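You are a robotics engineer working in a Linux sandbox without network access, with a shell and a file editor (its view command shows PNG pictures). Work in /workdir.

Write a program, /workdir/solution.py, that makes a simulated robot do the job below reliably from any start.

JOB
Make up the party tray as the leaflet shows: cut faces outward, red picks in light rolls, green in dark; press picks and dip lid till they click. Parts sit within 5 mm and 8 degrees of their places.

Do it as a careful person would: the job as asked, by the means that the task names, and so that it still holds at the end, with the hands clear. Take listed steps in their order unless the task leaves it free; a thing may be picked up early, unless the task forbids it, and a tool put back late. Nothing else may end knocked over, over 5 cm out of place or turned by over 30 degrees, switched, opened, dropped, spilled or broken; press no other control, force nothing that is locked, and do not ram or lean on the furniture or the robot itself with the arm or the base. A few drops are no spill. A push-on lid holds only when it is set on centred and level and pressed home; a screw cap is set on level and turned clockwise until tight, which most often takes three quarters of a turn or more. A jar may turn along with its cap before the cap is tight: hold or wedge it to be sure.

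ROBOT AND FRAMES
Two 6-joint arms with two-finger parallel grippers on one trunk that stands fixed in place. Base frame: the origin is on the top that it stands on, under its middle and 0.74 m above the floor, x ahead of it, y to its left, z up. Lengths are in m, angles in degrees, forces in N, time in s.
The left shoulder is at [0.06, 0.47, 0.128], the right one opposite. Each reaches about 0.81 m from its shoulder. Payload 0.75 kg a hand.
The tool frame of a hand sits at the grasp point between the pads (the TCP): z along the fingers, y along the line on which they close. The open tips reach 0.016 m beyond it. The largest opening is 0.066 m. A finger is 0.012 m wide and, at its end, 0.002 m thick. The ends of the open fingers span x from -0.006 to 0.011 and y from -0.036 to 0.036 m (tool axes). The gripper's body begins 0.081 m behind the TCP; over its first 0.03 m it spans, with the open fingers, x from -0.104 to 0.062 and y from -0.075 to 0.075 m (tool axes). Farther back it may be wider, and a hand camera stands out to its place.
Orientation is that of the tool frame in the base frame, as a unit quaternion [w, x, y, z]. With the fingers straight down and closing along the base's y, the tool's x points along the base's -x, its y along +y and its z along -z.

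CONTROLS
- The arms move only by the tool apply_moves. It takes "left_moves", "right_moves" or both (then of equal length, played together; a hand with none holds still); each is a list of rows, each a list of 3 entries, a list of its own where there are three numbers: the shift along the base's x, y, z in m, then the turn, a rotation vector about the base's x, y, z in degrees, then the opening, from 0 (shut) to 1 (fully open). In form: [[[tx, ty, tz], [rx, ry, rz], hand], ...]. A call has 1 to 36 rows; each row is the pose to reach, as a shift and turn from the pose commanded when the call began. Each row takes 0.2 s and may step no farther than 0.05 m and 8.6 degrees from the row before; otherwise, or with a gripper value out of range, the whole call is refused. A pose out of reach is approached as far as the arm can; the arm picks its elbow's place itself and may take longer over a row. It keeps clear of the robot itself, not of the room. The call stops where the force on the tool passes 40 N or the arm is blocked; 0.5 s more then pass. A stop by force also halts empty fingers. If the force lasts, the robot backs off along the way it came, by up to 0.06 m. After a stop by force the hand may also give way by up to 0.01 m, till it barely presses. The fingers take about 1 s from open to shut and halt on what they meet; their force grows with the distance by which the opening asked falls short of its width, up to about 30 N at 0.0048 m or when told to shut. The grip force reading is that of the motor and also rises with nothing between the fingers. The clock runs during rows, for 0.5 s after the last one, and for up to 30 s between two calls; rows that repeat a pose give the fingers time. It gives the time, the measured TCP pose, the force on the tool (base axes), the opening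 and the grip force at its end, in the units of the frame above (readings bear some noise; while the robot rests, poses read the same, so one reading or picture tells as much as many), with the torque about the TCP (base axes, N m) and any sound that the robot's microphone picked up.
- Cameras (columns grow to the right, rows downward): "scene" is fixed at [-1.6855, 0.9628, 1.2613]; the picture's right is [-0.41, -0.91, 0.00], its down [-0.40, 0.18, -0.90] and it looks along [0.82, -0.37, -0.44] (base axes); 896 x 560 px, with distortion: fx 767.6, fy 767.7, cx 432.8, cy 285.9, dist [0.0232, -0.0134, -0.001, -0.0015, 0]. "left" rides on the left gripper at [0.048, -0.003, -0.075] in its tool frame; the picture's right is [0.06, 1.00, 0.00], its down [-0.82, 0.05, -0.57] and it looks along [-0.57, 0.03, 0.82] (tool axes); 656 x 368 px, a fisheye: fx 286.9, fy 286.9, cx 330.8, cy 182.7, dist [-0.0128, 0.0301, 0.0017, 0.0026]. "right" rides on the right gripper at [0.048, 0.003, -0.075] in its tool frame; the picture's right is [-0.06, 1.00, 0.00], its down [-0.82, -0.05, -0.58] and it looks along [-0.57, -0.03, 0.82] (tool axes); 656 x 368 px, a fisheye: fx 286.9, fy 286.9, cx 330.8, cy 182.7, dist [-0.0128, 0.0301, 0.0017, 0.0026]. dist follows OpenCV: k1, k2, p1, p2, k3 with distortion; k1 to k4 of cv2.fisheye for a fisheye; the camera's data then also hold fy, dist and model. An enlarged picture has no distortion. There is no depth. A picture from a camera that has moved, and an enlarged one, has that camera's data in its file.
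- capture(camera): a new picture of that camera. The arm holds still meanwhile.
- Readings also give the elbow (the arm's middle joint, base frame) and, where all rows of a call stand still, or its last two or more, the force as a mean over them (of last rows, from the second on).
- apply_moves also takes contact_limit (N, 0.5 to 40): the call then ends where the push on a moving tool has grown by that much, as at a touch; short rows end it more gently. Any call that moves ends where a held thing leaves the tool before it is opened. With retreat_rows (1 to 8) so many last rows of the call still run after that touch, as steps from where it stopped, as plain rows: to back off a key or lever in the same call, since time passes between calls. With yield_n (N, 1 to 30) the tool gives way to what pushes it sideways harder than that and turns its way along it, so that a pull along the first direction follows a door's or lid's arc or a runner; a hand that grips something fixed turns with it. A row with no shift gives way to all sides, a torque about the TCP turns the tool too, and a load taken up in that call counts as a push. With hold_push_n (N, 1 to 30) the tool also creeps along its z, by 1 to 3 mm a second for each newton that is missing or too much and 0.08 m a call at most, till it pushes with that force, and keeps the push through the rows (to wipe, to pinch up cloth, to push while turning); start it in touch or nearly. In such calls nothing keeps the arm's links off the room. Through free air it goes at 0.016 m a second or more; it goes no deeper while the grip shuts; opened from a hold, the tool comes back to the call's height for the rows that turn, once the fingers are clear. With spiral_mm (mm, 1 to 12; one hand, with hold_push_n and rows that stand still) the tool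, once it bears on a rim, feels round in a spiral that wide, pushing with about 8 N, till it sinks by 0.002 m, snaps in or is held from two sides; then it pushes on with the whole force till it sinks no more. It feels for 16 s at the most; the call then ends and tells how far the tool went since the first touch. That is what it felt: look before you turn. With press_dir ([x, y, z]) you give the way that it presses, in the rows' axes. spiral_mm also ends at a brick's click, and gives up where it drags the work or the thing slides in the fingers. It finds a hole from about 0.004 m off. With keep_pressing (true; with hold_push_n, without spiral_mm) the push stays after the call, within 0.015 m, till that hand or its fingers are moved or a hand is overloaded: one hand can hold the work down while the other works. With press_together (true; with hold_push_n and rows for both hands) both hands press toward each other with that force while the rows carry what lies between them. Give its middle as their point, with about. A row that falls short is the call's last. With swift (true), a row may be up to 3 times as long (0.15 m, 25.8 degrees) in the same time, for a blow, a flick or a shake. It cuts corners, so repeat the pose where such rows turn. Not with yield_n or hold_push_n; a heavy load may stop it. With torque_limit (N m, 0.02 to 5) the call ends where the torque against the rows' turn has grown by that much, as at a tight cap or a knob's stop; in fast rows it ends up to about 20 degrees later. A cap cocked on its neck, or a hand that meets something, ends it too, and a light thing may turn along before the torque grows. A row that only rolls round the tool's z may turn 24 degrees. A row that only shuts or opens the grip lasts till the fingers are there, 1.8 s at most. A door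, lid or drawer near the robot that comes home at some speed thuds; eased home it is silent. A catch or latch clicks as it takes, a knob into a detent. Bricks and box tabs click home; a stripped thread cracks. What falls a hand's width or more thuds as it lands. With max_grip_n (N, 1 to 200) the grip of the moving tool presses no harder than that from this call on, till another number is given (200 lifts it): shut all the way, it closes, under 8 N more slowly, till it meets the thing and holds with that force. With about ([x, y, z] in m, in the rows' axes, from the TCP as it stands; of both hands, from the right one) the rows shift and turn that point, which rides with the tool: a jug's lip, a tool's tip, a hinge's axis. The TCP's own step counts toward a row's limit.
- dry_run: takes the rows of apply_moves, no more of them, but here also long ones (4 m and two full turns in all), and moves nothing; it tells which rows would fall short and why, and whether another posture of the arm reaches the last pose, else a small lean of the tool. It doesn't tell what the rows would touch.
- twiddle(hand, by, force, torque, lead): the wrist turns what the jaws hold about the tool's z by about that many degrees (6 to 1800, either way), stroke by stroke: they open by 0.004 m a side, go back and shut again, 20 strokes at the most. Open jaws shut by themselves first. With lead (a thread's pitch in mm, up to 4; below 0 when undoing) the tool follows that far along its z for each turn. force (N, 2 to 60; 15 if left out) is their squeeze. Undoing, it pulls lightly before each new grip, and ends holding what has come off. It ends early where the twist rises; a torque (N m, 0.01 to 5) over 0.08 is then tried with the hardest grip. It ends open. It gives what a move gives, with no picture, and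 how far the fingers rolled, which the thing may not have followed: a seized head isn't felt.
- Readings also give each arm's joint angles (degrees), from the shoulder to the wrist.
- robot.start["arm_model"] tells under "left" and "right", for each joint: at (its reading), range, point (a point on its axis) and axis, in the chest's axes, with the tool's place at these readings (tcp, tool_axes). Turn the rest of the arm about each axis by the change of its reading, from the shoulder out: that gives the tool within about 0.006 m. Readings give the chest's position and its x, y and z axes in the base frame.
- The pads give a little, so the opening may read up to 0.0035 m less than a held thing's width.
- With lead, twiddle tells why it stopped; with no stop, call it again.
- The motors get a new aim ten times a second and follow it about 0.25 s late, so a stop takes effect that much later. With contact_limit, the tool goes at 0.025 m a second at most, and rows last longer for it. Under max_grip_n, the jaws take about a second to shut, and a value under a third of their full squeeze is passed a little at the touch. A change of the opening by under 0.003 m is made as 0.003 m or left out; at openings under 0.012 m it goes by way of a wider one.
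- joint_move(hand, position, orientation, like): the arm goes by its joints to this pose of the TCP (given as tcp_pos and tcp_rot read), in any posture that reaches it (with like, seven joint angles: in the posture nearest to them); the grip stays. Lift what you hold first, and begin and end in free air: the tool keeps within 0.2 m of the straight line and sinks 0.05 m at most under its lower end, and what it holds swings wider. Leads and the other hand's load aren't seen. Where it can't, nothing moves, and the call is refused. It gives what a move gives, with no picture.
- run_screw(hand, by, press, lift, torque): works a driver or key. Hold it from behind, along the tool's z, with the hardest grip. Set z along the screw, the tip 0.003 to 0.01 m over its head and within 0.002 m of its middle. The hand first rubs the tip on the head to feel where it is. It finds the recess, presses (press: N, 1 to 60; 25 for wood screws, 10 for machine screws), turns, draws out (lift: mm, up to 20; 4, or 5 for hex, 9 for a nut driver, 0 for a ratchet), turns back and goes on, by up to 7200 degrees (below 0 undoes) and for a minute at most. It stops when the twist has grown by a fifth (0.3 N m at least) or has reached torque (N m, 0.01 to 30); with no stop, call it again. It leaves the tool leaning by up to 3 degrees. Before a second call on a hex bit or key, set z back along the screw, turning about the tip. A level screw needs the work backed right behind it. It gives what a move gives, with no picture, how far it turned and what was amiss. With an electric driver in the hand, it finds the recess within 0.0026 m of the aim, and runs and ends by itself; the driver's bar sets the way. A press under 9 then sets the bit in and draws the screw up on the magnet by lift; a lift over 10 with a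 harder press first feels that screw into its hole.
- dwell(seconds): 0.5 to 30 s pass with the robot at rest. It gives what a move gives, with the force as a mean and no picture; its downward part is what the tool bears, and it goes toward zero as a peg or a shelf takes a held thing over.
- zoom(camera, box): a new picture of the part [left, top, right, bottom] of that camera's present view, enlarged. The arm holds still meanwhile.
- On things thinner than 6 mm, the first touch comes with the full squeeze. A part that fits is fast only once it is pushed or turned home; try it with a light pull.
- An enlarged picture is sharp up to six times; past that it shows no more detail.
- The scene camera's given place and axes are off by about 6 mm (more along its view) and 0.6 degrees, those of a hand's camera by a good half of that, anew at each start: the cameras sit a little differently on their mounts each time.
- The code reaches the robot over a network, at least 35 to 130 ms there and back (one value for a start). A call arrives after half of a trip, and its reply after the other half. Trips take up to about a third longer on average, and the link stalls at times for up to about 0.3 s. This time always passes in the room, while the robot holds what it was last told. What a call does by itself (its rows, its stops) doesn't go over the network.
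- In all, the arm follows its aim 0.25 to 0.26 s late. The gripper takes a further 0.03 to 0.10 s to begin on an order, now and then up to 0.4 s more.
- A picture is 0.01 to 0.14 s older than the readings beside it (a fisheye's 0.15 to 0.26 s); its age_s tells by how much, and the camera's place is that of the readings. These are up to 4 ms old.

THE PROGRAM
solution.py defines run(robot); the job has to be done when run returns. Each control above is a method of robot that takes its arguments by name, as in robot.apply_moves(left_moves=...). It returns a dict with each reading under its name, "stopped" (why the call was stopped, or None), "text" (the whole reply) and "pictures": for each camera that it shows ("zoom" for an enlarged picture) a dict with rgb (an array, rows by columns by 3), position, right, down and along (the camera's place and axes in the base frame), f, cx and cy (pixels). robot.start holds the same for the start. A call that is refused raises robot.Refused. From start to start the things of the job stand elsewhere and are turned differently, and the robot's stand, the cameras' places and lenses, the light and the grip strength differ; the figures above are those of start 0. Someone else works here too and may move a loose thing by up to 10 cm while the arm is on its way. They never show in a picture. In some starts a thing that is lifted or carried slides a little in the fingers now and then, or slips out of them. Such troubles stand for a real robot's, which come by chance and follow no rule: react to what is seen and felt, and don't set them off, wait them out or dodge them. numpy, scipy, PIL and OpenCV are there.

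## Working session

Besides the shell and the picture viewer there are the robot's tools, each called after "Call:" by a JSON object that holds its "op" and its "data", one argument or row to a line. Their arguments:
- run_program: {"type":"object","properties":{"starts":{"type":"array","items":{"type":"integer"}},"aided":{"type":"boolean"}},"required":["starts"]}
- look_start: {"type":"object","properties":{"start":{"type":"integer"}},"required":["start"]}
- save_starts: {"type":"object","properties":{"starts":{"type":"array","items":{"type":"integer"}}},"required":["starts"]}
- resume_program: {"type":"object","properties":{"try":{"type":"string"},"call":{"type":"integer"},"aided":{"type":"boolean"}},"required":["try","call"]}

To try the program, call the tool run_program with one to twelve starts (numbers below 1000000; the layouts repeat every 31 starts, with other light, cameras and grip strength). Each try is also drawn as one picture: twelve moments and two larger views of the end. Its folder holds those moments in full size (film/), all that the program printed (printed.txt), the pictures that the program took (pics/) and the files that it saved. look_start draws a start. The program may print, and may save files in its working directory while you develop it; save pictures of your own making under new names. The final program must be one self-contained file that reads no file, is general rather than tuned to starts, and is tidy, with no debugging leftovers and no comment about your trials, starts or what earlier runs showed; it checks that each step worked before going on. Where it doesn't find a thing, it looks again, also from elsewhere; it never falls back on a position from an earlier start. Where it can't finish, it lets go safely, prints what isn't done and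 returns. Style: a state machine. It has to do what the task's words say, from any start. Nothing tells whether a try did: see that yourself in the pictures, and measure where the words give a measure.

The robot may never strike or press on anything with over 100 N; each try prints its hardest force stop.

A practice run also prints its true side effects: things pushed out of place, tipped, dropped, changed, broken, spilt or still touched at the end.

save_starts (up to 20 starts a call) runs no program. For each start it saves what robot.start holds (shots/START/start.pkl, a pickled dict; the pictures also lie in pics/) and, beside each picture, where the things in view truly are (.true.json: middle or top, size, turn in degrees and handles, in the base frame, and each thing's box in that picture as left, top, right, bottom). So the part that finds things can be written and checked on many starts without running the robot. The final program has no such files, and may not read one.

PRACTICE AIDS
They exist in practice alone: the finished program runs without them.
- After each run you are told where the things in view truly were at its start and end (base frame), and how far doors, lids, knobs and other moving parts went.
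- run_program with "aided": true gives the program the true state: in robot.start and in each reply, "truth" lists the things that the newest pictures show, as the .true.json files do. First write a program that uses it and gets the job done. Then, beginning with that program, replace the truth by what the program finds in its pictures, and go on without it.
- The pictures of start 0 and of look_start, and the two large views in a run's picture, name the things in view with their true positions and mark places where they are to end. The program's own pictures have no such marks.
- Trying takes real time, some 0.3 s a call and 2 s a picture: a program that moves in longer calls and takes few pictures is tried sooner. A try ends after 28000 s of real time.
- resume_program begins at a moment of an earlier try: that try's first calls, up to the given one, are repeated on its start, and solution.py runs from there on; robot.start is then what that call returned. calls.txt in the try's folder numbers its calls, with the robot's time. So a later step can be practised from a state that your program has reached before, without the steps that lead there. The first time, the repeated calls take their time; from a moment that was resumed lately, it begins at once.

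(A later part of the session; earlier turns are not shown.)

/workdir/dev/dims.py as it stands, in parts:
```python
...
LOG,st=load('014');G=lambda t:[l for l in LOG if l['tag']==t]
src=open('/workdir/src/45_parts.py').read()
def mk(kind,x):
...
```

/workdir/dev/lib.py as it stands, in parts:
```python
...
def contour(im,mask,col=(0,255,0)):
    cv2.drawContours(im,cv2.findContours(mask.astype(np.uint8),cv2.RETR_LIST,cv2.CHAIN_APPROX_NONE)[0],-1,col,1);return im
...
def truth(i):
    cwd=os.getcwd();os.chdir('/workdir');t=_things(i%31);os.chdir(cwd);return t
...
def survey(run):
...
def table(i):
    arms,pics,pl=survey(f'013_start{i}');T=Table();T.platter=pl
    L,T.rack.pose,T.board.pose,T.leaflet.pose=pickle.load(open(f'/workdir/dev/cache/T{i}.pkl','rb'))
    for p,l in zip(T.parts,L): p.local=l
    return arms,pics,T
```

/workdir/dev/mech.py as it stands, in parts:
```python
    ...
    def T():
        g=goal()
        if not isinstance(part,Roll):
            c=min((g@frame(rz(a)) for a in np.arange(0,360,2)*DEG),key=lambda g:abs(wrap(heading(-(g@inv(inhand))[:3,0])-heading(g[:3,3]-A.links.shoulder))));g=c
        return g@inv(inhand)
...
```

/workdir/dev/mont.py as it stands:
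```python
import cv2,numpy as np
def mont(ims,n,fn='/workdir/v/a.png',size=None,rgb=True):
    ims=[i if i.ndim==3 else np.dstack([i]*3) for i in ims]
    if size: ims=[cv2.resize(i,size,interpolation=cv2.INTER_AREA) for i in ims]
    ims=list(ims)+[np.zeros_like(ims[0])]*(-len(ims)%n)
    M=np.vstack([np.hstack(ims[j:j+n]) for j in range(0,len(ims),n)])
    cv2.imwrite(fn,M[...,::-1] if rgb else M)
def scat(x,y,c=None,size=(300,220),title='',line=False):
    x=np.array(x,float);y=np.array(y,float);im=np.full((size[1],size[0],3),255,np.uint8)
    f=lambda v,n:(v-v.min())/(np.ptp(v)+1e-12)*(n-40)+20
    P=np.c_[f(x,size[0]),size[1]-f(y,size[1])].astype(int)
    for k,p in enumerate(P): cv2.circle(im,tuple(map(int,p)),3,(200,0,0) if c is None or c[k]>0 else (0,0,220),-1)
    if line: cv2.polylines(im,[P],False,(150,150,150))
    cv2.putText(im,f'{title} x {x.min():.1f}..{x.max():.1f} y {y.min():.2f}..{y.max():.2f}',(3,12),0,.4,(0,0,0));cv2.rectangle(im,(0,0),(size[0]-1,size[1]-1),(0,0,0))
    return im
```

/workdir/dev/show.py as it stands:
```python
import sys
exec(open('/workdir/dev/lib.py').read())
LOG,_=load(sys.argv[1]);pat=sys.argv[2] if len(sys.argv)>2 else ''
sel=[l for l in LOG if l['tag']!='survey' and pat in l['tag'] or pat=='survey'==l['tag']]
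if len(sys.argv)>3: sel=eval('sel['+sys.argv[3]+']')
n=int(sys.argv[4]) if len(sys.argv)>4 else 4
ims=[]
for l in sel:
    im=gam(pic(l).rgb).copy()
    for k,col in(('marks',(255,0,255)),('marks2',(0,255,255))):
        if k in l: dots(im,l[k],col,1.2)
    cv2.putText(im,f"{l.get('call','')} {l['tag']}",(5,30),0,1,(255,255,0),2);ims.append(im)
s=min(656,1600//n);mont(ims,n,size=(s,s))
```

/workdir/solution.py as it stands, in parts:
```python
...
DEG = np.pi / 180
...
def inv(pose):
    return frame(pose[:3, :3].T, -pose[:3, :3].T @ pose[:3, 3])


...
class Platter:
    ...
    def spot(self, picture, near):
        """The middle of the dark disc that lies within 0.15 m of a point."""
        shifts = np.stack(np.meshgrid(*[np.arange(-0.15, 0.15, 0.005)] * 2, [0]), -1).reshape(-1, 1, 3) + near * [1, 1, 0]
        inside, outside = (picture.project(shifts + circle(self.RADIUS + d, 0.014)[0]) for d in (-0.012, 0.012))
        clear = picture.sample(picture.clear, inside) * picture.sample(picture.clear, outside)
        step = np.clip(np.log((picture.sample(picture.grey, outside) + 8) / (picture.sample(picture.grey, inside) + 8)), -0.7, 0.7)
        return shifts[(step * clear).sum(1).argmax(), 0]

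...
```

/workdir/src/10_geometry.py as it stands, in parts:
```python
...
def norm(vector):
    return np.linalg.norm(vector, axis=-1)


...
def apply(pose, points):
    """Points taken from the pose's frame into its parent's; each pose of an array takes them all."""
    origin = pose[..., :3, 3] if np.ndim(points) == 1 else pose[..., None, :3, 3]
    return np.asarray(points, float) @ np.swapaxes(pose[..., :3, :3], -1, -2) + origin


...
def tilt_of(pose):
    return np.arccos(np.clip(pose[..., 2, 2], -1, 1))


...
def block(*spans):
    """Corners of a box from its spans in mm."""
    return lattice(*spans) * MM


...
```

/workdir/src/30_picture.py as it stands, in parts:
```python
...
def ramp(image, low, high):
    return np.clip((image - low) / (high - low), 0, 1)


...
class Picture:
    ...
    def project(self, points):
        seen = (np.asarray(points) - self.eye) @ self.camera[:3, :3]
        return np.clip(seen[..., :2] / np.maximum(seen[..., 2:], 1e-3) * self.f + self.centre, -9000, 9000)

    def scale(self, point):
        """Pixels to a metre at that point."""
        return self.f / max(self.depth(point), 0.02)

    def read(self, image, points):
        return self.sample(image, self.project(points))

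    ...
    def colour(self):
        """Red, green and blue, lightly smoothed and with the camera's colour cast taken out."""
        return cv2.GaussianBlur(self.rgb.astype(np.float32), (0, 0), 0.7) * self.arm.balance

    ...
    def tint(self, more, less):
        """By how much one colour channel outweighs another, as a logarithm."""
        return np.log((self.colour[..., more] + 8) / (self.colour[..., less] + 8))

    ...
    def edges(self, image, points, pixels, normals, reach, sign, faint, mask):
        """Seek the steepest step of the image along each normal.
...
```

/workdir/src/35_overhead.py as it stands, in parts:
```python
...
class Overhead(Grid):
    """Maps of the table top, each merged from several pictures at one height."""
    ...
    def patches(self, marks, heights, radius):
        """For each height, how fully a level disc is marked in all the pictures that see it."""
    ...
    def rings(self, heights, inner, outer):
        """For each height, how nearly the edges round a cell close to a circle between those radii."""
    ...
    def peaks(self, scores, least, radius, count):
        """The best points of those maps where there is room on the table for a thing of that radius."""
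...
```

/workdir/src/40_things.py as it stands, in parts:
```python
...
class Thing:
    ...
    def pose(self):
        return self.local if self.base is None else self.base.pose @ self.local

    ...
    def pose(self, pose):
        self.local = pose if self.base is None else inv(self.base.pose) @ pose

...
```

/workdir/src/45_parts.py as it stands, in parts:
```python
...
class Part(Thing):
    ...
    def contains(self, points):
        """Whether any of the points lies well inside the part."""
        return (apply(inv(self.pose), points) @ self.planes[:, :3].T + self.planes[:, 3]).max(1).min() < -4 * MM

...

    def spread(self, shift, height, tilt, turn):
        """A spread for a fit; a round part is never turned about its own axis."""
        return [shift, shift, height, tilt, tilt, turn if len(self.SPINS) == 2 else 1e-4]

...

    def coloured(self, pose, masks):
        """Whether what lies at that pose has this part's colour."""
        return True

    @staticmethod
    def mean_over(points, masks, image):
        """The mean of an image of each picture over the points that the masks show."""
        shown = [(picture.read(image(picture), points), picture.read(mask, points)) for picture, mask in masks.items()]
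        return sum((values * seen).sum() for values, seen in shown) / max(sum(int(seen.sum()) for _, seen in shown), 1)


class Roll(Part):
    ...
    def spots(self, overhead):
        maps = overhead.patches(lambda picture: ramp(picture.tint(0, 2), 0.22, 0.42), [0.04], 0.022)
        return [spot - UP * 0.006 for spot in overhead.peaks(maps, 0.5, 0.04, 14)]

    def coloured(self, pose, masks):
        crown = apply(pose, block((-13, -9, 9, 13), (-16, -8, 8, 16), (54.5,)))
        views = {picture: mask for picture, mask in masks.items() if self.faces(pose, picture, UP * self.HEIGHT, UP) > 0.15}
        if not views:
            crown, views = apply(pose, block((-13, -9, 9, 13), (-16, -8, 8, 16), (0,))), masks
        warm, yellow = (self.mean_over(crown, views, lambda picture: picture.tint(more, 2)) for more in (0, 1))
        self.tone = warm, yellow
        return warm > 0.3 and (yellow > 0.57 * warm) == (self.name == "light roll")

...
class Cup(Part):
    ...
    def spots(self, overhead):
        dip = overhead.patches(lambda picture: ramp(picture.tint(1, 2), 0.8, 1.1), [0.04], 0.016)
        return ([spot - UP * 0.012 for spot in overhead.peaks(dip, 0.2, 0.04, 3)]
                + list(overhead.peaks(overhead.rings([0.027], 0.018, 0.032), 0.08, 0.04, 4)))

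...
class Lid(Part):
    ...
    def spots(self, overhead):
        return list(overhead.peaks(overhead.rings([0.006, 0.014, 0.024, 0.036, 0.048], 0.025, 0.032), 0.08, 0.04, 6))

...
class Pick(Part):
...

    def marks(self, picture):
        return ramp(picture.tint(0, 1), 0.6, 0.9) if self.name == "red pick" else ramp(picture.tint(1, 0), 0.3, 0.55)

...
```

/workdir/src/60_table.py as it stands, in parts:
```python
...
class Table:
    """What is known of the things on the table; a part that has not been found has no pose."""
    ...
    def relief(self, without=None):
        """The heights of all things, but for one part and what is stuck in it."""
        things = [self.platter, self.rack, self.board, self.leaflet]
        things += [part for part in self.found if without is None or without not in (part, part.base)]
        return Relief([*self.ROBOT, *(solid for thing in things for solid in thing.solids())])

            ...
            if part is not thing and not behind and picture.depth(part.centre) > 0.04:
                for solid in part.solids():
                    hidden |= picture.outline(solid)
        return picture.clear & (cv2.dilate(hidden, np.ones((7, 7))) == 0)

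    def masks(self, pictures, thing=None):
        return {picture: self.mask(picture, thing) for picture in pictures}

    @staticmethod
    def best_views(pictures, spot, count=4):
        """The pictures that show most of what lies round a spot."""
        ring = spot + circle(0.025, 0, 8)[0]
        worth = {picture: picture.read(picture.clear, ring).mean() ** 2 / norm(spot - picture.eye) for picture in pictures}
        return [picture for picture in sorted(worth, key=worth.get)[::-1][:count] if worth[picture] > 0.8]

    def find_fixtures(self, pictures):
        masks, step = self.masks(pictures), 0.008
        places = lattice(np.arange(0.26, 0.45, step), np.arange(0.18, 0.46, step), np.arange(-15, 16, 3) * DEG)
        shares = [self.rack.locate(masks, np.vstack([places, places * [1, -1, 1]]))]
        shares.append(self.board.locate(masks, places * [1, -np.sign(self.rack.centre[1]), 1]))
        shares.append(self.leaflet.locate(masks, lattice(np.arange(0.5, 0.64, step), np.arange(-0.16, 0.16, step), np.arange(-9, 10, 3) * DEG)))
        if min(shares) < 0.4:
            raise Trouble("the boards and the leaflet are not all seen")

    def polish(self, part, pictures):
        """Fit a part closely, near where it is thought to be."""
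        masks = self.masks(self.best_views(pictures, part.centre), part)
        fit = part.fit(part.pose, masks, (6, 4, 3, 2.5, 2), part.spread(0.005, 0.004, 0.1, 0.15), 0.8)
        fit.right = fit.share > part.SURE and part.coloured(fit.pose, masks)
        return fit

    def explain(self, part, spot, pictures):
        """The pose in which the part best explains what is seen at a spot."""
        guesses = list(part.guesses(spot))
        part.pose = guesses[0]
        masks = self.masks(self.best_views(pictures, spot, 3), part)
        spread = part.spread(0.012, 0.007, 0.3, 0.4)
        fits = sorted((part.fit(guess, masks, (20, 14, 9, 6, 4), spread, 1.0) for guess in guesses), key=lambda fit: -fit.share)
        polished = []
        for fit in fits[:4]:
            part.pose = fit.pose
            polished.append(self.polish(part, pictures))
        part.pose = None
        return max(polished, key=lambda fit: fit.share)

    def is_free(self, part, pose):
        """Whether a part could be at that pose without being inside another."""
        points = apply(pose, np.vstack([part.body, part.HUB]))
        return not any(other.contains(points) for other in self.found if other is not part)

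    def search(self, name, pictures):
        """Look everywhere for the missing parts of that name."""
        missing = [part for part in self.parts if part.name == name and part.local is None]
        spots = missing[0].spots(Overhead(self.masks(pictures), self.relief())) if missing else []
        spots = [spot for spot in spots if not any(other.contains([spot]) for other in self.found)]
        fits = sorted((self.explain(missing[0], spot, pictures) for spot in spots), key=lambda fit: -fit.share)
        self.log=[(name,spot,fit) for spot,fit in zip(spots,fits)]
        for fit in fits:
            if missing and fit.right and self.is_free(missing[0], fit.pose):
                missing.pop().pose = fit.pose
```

View /workdir/v/a.png

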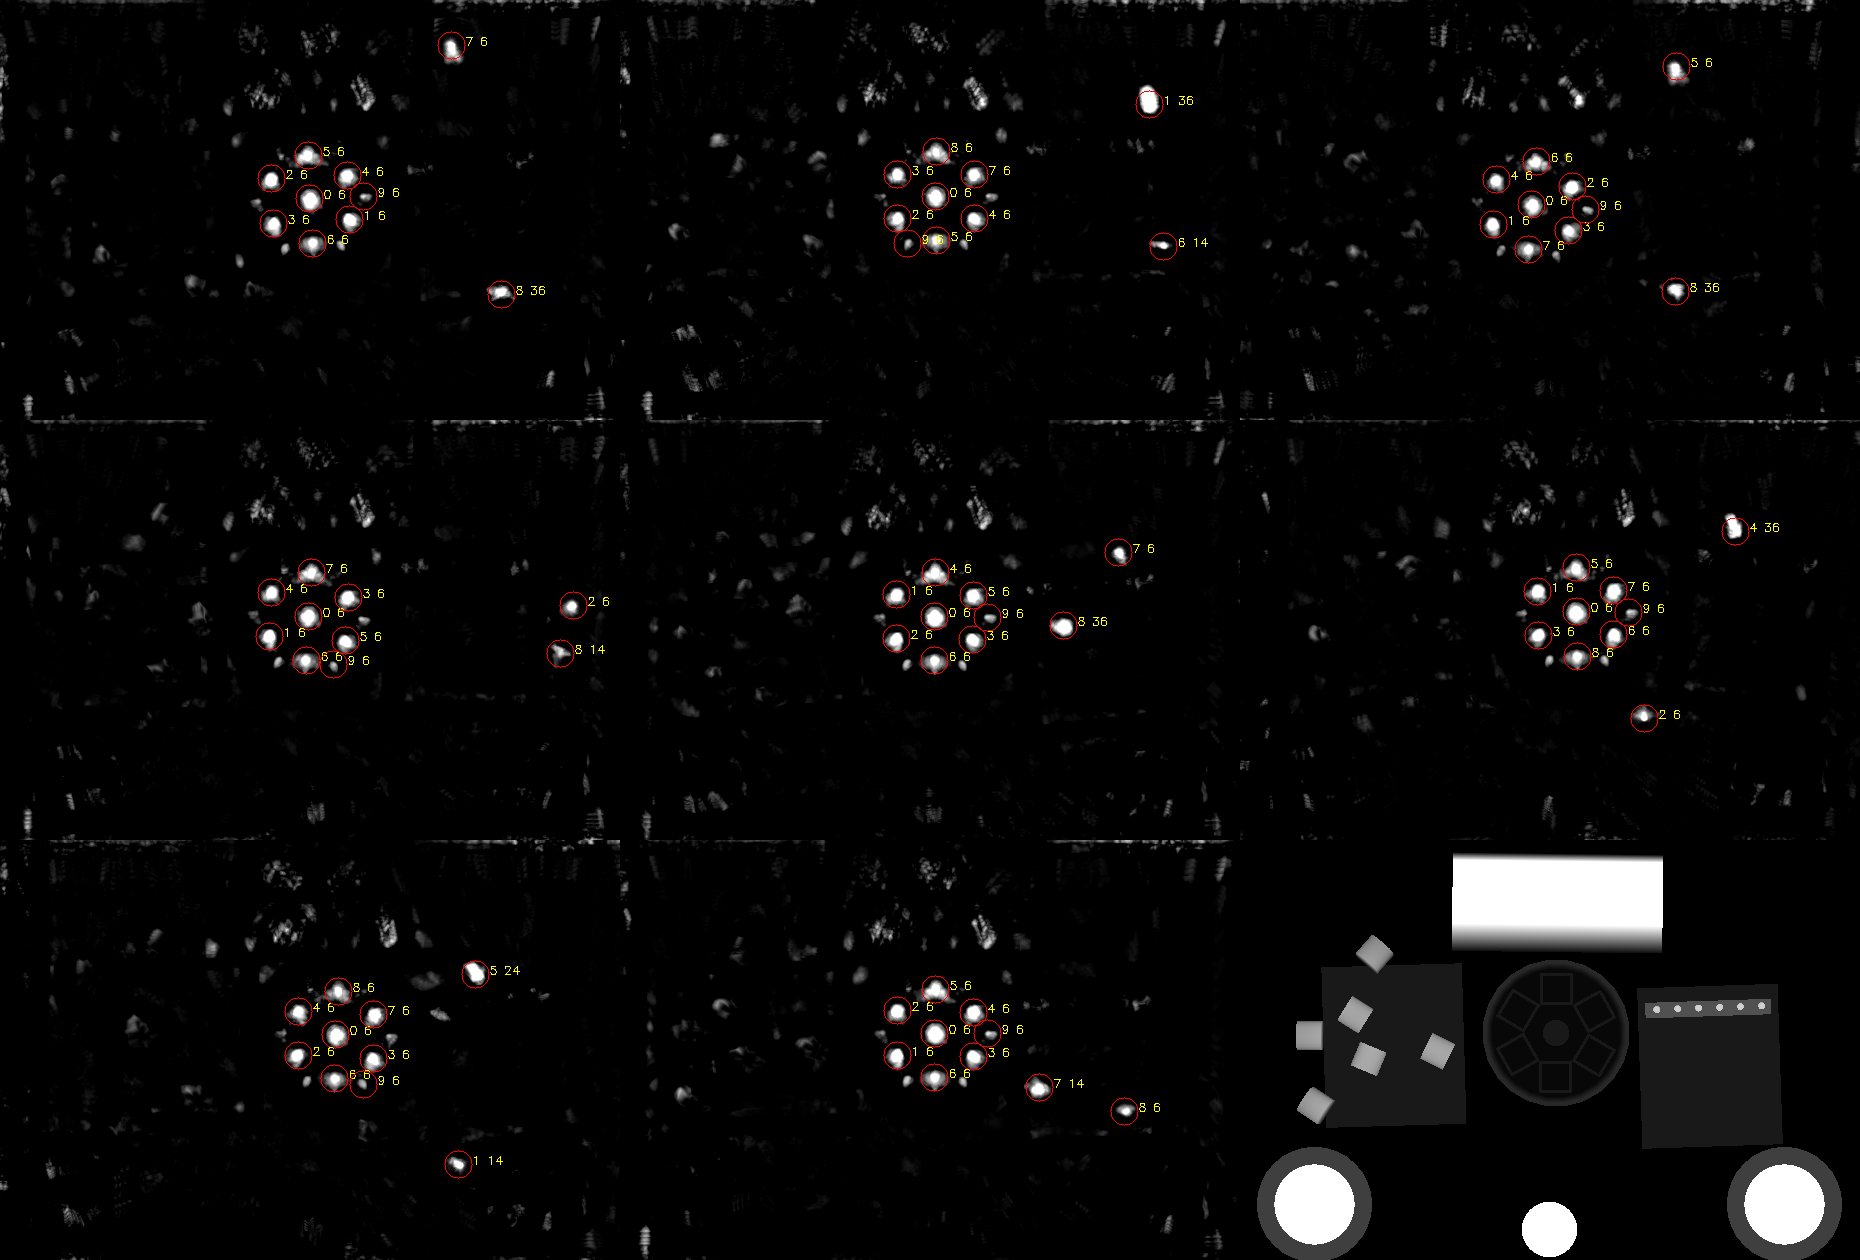

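```bash
cd /workdir && python3 - <<'EOF'
s=open('src/45_parts.py').read()
s=s.replace('''    def spread(self, shift, height, tilt, turn):
        """A spread for a fit; a round part is never turned about its own axis."""
''','''    def spread(self, pose, shift, height, tilt, turn):
        """A spread for a fit; a round part is never turned about its own axis."""
''')
s=s.replace('''    def coloured(self, pose, masks):
        """Whether what lies at that pose has this part's colour."""
        return True
''','''    def identify(self, pose, masks):
        """The name of the part of this shape that has the colour seen at that pose."""
        return self.name
''')
s=s.replace("overhead.peaks(maps, 0.5, 0.04, 14)","overhead.peaks(maps, 0.5, 0.025, 10)")
s=s.replace('''    def coloured(self, pose, masks):
        crown''','''    def identify(self, pose, masks):
        crown''')
s=s.replace('''        self.tone = warm, yellow
        return warm > 0.3 and (yellow > 0.57 * warm) == (self.name == "light roll")''','''        return None if warm < 0.3 else "light roll" if yellow > 0.57 * warm else "dark roll"''')
s=s.replace('''overhead.peaks(dip, 0.2, 0.04, 3)]
                + list(overhead.peaks(overhead.rings([0.027], 0.018, 0.032), 0.08, 0.04, 4)))''','''overhead.peaks(dip, 0.2, 0.02, 3)]
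                + list(overhead.peaks(overhead.rings([0.027], 0.018, 0.032), 0.04, 0.02, 11)))''')
s=s.replace('''overhead.rings([0.006, 0.014, 0.024, 0.036, 0.048], 0.025, 0.032), 0.08, 0.04, 6))''','''overhead.rings([0.006, 0.014, 0.024, 0.036, 0.048, 0.064], 0.025, 0.032), 0.04, 0.025, 12))''')
old=s[s.index('    def marks(self, picture):'):]
new='''    @staticmethod
    def redness(picture):
        """1 on a red bead, -1 on a green one."""
        return ramp(picture.tint(0, 1), 0.6, 0.9) - ramp(picture.tint(1, 0), 0.3, 0.55)

    def spots(self, overhead):
        maps = overhead.patches(lambda picture: np.abs(self.redness(picture)), np.arange(0.007, 0.125, 0.011), 0.005)
        return list(overhead.peaks(maps, 0.3, 0.005, 12))

    def identify(self, pose, masks):
        redness = self.mean_over(apply(pose, block((-2, 2), (-2, 2), (60, 66))), masks, self.redness)
        return None if abs(redness) < 0.4 else "red pick" if redness > 0 else "green pick"

    def stuck_in(self, pose):
        return tilt_of(pose) < 20 * DEG and not isinstance(self.base, Arm)

    def spread(self, pose, shift, height, tilt, turn):
        return super().spread(pose, shift, height, min(tilt, 0.01) if self.stuck_in(pose) else tilt, turn)

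    def match(self, pose, picture, reach, mask):
        points, pixels, normals = self.contour(pose, picture, 50)
        shown = apply(inv(pose), points)[:, 2] > (0.033 if self.stuck_in(pose) else -1)
        return picture.edges(picture.colour, points[shown], pixels[shown], normals[shown], reach, 0, 0.04, mask)


'''
s=s.replace(old,new)
open('src/45_parts.py','w').write(s)
s=open('src/60_table.py').read()
old=s[s.index('    def polish(self'):]
new='''    def polish(self, part, pictures):
        """Fit a part closely, near where it is thought to be; the fit is named if it is good."""
        masks = self.masks(self.best_views(pictures, part.centre), part)
        fit = part.fit(part.pose, masks, (6, 4, 3, 2.5, 2), part.spread(part.pose, 0.005, 0.004, 0.1, 0.15), 0.8)
        fit.name = part.identify(fit.pose, masks) if fit.share > part.SURE else None
        return fit

    def explain(self, part, spot, pictures):
        """The pose in which the part best explains what is seen at a spot."""
        guesses = list(part.guesses(spot))
        part.pose = guesses[0]
        masks = self.masks(self.best_views(pictures, spot, 3), part)
        fits = [part.fit(guess, masks, (20, 14, 9, 6, 4), part.spread(guess, 0.012, 0.007, 0.3, 0.4), 1.0) for guess in guesses]
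        polished = []
        for fit in sorted(fits, key=lambda fit: -fit.share)[:4]:
            part.pose = fit.pose
            polished.append(self.polish(part, pictures))
        part.pose = None
        return max(polished, key=lambda fit: fit.share)

    def is_free(self, part, pose):
        """Whether a part could be at that pose without being inside another."""
        points = apply(pose, np.vstack([part.body, part.HUB]))
        return not any(other.contains(points) for other in self.found if other is not part)

    def search(self, kind, pictures):
        """Look everywhere for the missing parts of that kind."""
        missing = [part for part in self.parts if isinstance(part, kind) and part.local is None]
        spots = missing[0].spots(Overhead(self.masks(pictures), self.relief())) if missing else []
        fits = [self.explain(missing[0], spot, pictures) for spot in spots]
        self.log = fits
        for fit in sorted(fits, key=lambda fit: -fit.share):
            part = next((part for part in missing if part.name == fit.name and part.local is None), None)
            if part and self.is_free(part, fit.pose):
                part.pose = fit.pose


'''
s=s.replace(old,new)
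open('src/60_table.py','w').write(s)
EOF
cat > dev/t3.py <<'EOF'
exec(open('/workdir/dev/lib.py').read())
NM={'ham':'light roll','tur':'dark roll','hon':'dip cup','dip':'dip lid','bea':'pick'}
for i in map(int,sys.argv[1:]):
    arms,pics,pl=survey(f'013_start{i}');T=Table();T.platter=pl;t=time.time();T.find_fixtures(pics);print('START',i)
    tr=truth(i);sh=(pl.centre-[x for x in tr if 'platter' in x['name']][0]['centre'])*[1,1,0]
    for kind in(Pick,Roll,Cup,Lid):
        t=time.time();T.search(kind,pics);print(kind.__name__,round(time.time()-t),'s',' '.join(f'{f.share:.2f}/{f.count}/{(f.name or "-")[0]}/{tilt_of(f.pose)/DEG:.0f}' for f in sorted(T.log,key=lambda f:-f.share)))
    pickle.dump(([p.local for p in T.parts],T.rack.pose,T.board.pose,T.leaflet.pose),open(f'/workdir/dev/cache/T{i}.pkl','wb'))
    for p in T.parts:
        if p.local is None: print('   MISSING',p.name);continue
        c=apply(p.pose,[0,0,p.HEIGHT/2])
        m=min((x for x in tr if NM.get(x['name'][:3],'-') in p.name),key=lambda x:norm(x['centre']+sh-c),default=None)
        if m and norm(m['centre']+sh-c)<.02:
            if norm(m['centre']+sh-c)>.003 or abs(tilt_of(p.pose)/DEG-m['tilt'])>3: print('   ',p.name,((c-m['centre']-sh)*1e3).round(1),round(tilt_of(p.pose)/DEG),m['tilt'])
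        elif 'pick' not in p.name: print('   ',p.name,'at',c,round(tilt_of(p.pose)/DEG))
EOF
export OMP_NUM_THREADS=1 OPENBLAS_NUM_THREADS=1; (python3 dev/t3.py 0 1 6 8 >/tmp/a.txt 2>&1 & python3 dev/t3.py 12 16 23 26 >/tmp/b.txt 2>&1; wait); cat /tmp/a.txt /tmp/b.txt
```

```text
START 0
Pick 6 s 0.87/186/r/0 0.84/166/r/0 0.81/177/r/0 0.79/159/g/0 0.75/157/g/0 0.70/148/g/0 0.58/167/r/88 0.57/169/-/98 0.54/163/-/93 0.53/152/-/94 0.45/137/-/65 0.35/71/-/0
Roll 8 s 0.97/364/l/0 0.90/365/d/1 0.85/283/l/2 0.85/322/d/13 0.84/328/l/1 0.80/322/d/17 0.43/117/-/80 0.20/53/-/91 0.17/40/-/163 0.17/43/-/93
Cup 4 s 0.92/282/d/0 0.92/281/d/0 0.68/94/d/82 0.48/156/-/66 0.47/100/-/94 0.47/102/-/82 0.37/80/-/92 0.34/91/-/100 0.33/90/-/75 0.32/70/-/73 0.31/47/-/76 0.29/91/-/77
Lid 2 s 0.80/245/d/11 0.68/217/d/7 0.65/209/d/26 0.65/209/d/7 0.65/207/d/7 0.63/202/d/4 0.63/201/d/6 0.58/185/d/5 0.56/179/d/23 0.54/166/-/18 0.53/170/-/16 0.50/160/-/23
    dip cup [ 3.  -1.5 -0.8] 0 0
    dip lid [3.2 4.  3. ] 11 0
    dark roll [-2.4  1.9  1.7] 17 16
    red pick [4.2 1.7 1.4] 0 2
    green pick [2.5 0.9 2.6] 0 2
    green pick [ 6.9  1.4 -3.7] 0 2
    green pick [3.7 1.4 2.4] 0 2
START 1
Pick 6 s 0.83/172/g/0 0.73/197/g/39 0.72/151/r/0 0.70/149/g/0 0.67/143/r/0 0.63/132/r/0 0.55/158/-/99 0.55/161/-/85 0.54/167/-/62 0.53/140/-/78 0.51/159/-/67 0.47/135/-/93
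Roll 8 s 0.96/354/l/1 0.94/347/d/1 0.87/306/d/20 0.86/285/l/24 0.85/355/l/1 0.41/106/-/18 0.39/124/-/30 0.38/129/-/83 0.32/89/-/165 0.29/79/-/166
Cup 4 s 0.87/360/d/2 0.86/356/d/2 0.71/150/d/102 0.56/121/d/95 0.54/119/-/85 0.53/168/-/70 0.48/100/-/97 0.47/125/-/89 0.44/121/-/79 0.42/113/-/59 0.38/76/-/84 0.37/119/-/71
Lid 2 s 0.89/286/d/24 0.72/228/d/3 0.71/228/d/4 0.70/222/d/7 0.68/217/d/5 0.68/217/d/8 0.67/213/d/5 0.66/210/d/21 0.64/190/d/42 0.60/192/d/12 0.53/168/-/25 0.51/163/-/10
    dip cup [-3.5 -0.1 -3.5] 2 0
    dip lid [-2.7  0.1 -1.4] 24 21
   MISSING dark roll
    red pick [ 1.4 -1.8 -3.3] 0 2
    red pick [-0.6  0.8 -7.1] 0 2
    green pick [-1.  -0.4 -3.8] 0 2
    green pick [ 14.9 -12.3   3.7] 39 2
    green pick [-0.8  0.9 -6.1] 0 2
START 6
Pick 6 s 0.92/184/r/0 0.91/201/g/0 0.90/194/r/0 0.89/185/g/0 0.88/190/r/0 0.84/183/g/0 0.64/190/-/82 0.59/174/-/86 0.57/166/r/89 0.49/152/-/65 0.47/133/-/40 0.44/124/-/47
Roll 8 s 0.95/338/l/0 0.89/264/d/1 0.84/305/l/2 0.82/227/l/1 0.80/314/d/13 0.80/229/d/3 0.47/138/-/103 0.40/119/-/15 0.39/109/-/91 0.39/123/-/16
Cup 4 s 0.86/321/d/2 0.86/321/d/2 0.66/59/d/75 0.52/113/-/84 0.48/151/-/78 0.46/100/-/82 0.46/90/-/92 0.45/120/-/107 0.44/120/-/81 0.44/92/-/102 0.44/93/-/105 0.42/156/-/71
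Lid 2 s 0.87/263/d/11 0.72/229/d/8 0.71/226/d/34 0.69/220/d/7 0.67/214/d/24 0.65/201/d/4 0.62/199/d/5 0.62/197/d/6 0.61/193/d/6 0.54/172/-/17 0.51/162/-/14 0.45/144/-/26
    dip cup [-2.9  1.5 -2.2] 2 0
    dip lid [-2.1 -0.9  2.9] 11 0
    light roll [ 1.8 -1.4  3.7] 2 0
    light roll [ 3.3 -0.6 -0.5] 1 0
    dark roll [ 4.9 -0.6  0.9] 13 15
START 8
Pick 6 s 0.92/195/r/0 0.89/190/g/0 0.88/186/g/0 0.88/175/r/0 0.87/188/r/0 0.74/156/g/0 0.59/174/g/81 0.56/161/-/93 0.56/166/r/84 0.49/99/-/0 0.42/92/-/0 0.40/110/-/49
Roll 8 s 0.95/353/d/1 0.92/351/l/0 0.91/274/l/14 0.90/361/d/19 0.89/307/l/1 0.83/317/d/2 0.46/143/-/16 0.44/124/-/17 0.17/50/-/11 0.14/33/-/158
Cup 4 s 0.88/222/d/80 0.56/191/d/81 0.53/117/-/82 0.48/152/-/68 0.47/103/-/85 0.45/94/-/96 0.41/88/-/97 0.40/127/-/74 0.36/100/-/75 0.36/114/-/81 0.34/84/-/66
Lid 2 s 0.98/313/d/12 0.72/230/d/3 0.69/221/d/21 0.67/213/d/7 0.65/209/d/7 0.65/207/d/6 0.64/205/d/1 0.63/202/d/6 0.54/172/-/23 0.53/171/-/18 0.44/136/-/24 0.38/122/-/21
    dip cup [-1.6  3.2 -1.2] 80 78
    dip lid [-0.6  2.2  0.6] 12 0
    red pick [-2.   1.4  2.7] 0 2
    red pick [-1.8  1.2  2.8] 0 2
    green pick [-1.9  1.2  3.4] 0 2
START 12
Pick 6 s 0.94/188/r/0 0.85/180/r/0 0.84/172/r/0 0.82/173/g/0 0.78/170/g/0 0.77/157/g/0 0.56/143/g/93 0.54/156/-/85 0.54/139/-/92 0.52/141/-/100 0.46/133/-/94 0.31/92/-/65
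Roll 8 s 0.95/348/d/2 0.90/309/l/8 0.90/334/l/1 0.84/339/d/13 0.81/228/d/1 0.81/316/l/2 0.39/125/-/104 0.24/71/-/12 0.22/52/-/78 0.16/39/-/92
Cup 4 s 0.75/306/d/4 0.75/306/d/4 0.48/104/-/87 0.46/102/-/77 0.46/95/-/99 0.41/110/-/65 0.41/86/-/93 0.38/102/-/92 0.38/101/-/75 0.37/100/-/82 0.37/127/-/63 0.30/95/-/82
Lid 2 s 0.87/263/d/25 0.67/215/d/20 0.67/214/d/8 0.67/214/d/7 0.66/210/d/4 0.64/205/d/6 0.61/196/d/37 0.61/194/d/4 0.60/191/d/2 0.52/166/-/17 0.47/151/-/24 0.47/149/-/24
    dip cup [-3.3  2.9  2. ] 4 0
    dip lid [-0.1  2.4  1. ] 25 12
    light roll [ 1.5  3.  -1. ] 8 15
    dark roll [ 3.  -2.1 -3.3] 13 15
    red pick [-4.   1.4  4.8] 0 2
    red pick [-3.3  1.9  3.2] 0 2
    green pick [-3.5  1.   5.2] 0 2
    green pick [-2.9  0.1  6. ] 0 2
    green pick [-1.4  2.  -3. ] 0 2
START 16
Pick 6 s 0.95/202/r/0 0.89/185/r/0 0.89/193/r/0 0.88/189/g/0 0.88/181/g/0 0.88/183/g/0 0.55/142/g/93 0.53/155/-/91 0.52/153/-/64 0.51/152/-/85 0.39/84/-/0 0.36/105/-/87
Roll 8 s 0.97/349/l/2 0.91/353/d/12 0.91/335/l/17 0.90/345/d/1 0.87/334/d/3 0.87/244/l/169 0.41/93/-/98 0.39/148/-/32 0.39/84/-/98 0.38/103/-/85
Cup 4 s 0.94/354/d/21 0.94/353/d/21 0.57/121/d/99 0.51/101/-/85 0.48/106/-/92 0.47/26/-/64 0.43/139/-/73 0.42/137/-/81 0.39/105/-/66 0.39/162/-/71 0.36/113/-/72 0.33/107/-/79
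Lid 2 s 0.88/283/d/14 0.71/228/d/55 0.70/225/d/8 0.69/220/d/7 0.69/220/d/4 0.68/216/d/23 0.66/212/d/2 0.64/205/d/6 0.64/205/d/6 0.54/173/-/12 0.49/156/-/16 0.48/155/-/20
    dip cup [ 1.8  3.  -0.7] 21 19
    dip lid [ 0.2 -0.2  1.5] 14 0
    light roll [-3.3 -2.4  0.1] 17 17
    light roll [-6.8 -1.   0.2] 169 18
    dark roll [-2.  -2.6  1. ] 12 14
    dark roll [-3.2 -0.1  0.5] 3 0
    red pick [3.1 1.2 0.6] 0 2
    red pick [3.5 1.  0.5] 0 2
    green pick [2.4 1.8 1.1] 0 2
    green pick [ 4.8  1.3 -0.2] 0 2
START 23
Pick 6 s 0.95/197/r/0 0.93/195/g/0 0.93/193/r/0 0.92/192/r/0 0.90/194/g/0 0.82/170/g/0 0.62/182/-/79 0.61/179/-/78 0.60/122/g/0 0.59/179/g/89 0.58/168/-/95 0.56/119/r/0
Roll 8 s 0.94/381/l/12 0.93/353/l/2 0.88/325/d/0 0.87/341/d/0 0.80/235/d/13 0.69/255/l/16 0.50/125/-/167 0.47/155/-/67 0.40/112/-/102 0.36/90/-/168
Cup 4 s 0.93/376/d/24 0.92/375/d/23 0.64/35/d/63 0.57/121/d/93 0.50/159/-/81 0.49/71/-/97 0.48/131/-/85 0.48/104/-/85 0.44/142/-/71 0.42/113/-/83 0.37/137/-/64 0.37/81/-/76
Lid 2 s 0.87/189/d/23 0.72/232/d/8 0.69/216/d/7 0.68/218/d/9 0.67/214/d/4 0.65/209/d/20 0.65/208/d/6 0.63/202/d/3 0.60/192/d/15 0.60/183/d/42 0.57/182/d/13 0.53/170/-/17
    dip cup [-1.1 -0.3 -0.6] 24 19
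    dip lid [-1.9 -1.1 -1.2] 23 12
    light roll [ 2.3  2.1 -0.1] 16 25
START 26
Pick 6 s 0.93/186/r/0 0.91/189/g/0 0.90/184/r/0 0.89/187/g/0 0.88/185/r/0 0.88/185/g/0 0.62/181/r/85 0.61/183/r/92 0.54/143/-/99 0.49/152/-/62 0.42/87/-/0 0.40/124/-/67
Roll 8 s 0.95/343/d/3 0.93/334/d/1 0.89/238/l/12 0.83/277/l/6 0.77/269/d/2 0.76/309/l/13 0.50/138/-/171 0.46/167/-/87 0.32/93/-/103 0.18/47/-/88
Cup 4 s 0.85/349/d/2 0.85/349/d/2 0.84/59/d/95 0.52/107/-/64 0.51/112/-/77 0.47/105/-/95 0.45/99/-/82 0.41/109/-/94 0.37/80/-/77 0.33/106/-/70 0.30/99/-/73 0.27/100/-/71
Lid 2 s 0.98/235/d/0 0.71/226/d/4 0.66/210/d/25 0.66/210/d/7 0.66/210/d/7 0.64/205/d/3 0.62/197/d/34 0.60/191/d/6 0.59/188/d/5 0.53/170/-/17 0.48/152/-/20 0.48/152/-/13
    dip lid [-4.3  3.3  1.6] 0 0
    light roll [4.7 5.  0.2] 12 14
    light roll [3.9 5.3 2.2] 6 15
    light roll [ 3.1 -0.9 -2.2] 13 11
    dark roll [ 3.7  0.4 -1. ] 3 0
    dark roll [ 3.2  0.8 -0.5] 1 0
    dark roll [3.1 2.9 0.4] 2 0
    red pick [-3.3 -0.9 -0. ] 0 2
    green pick [-3.8 -1.   0.2] 0 2
```

```bash
cd /workdir && cat > dev/t7.py <<'EOF'
exec(open('/workdir/dev/lib.py').read())
ims=[]
for i in (0,1,8,12,23,26):
    arms,pics,T=table(i);p=T.parts[1]
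    for v in T.best_views(pics,p.centre,4)[:4]:
        c=v.project(p.centre);r=.045*v.scale(p.centre);k=130/r
        im=cv2.warpAffine(v.rgb,np.array([[k,0,130-k*c[0]],[0,k,130-k*c[1]]]),(260,260),flags=cv2.INTER_CUBIC).astype(float)
        m=np.median(im);ims.append(np.clip((im-m)*2.5+128,0,255).astype(np.uint8))
    ims+=[np.zeros((260,260,3),np.uint8)]*(-len(ims)%4)
mont(ims,8)
EOF
python3 dev/t7.py; cp v/a.png v/b.png; python3 dev/show.py 016 lid '0:8' 4
```

```text
(no output)
```

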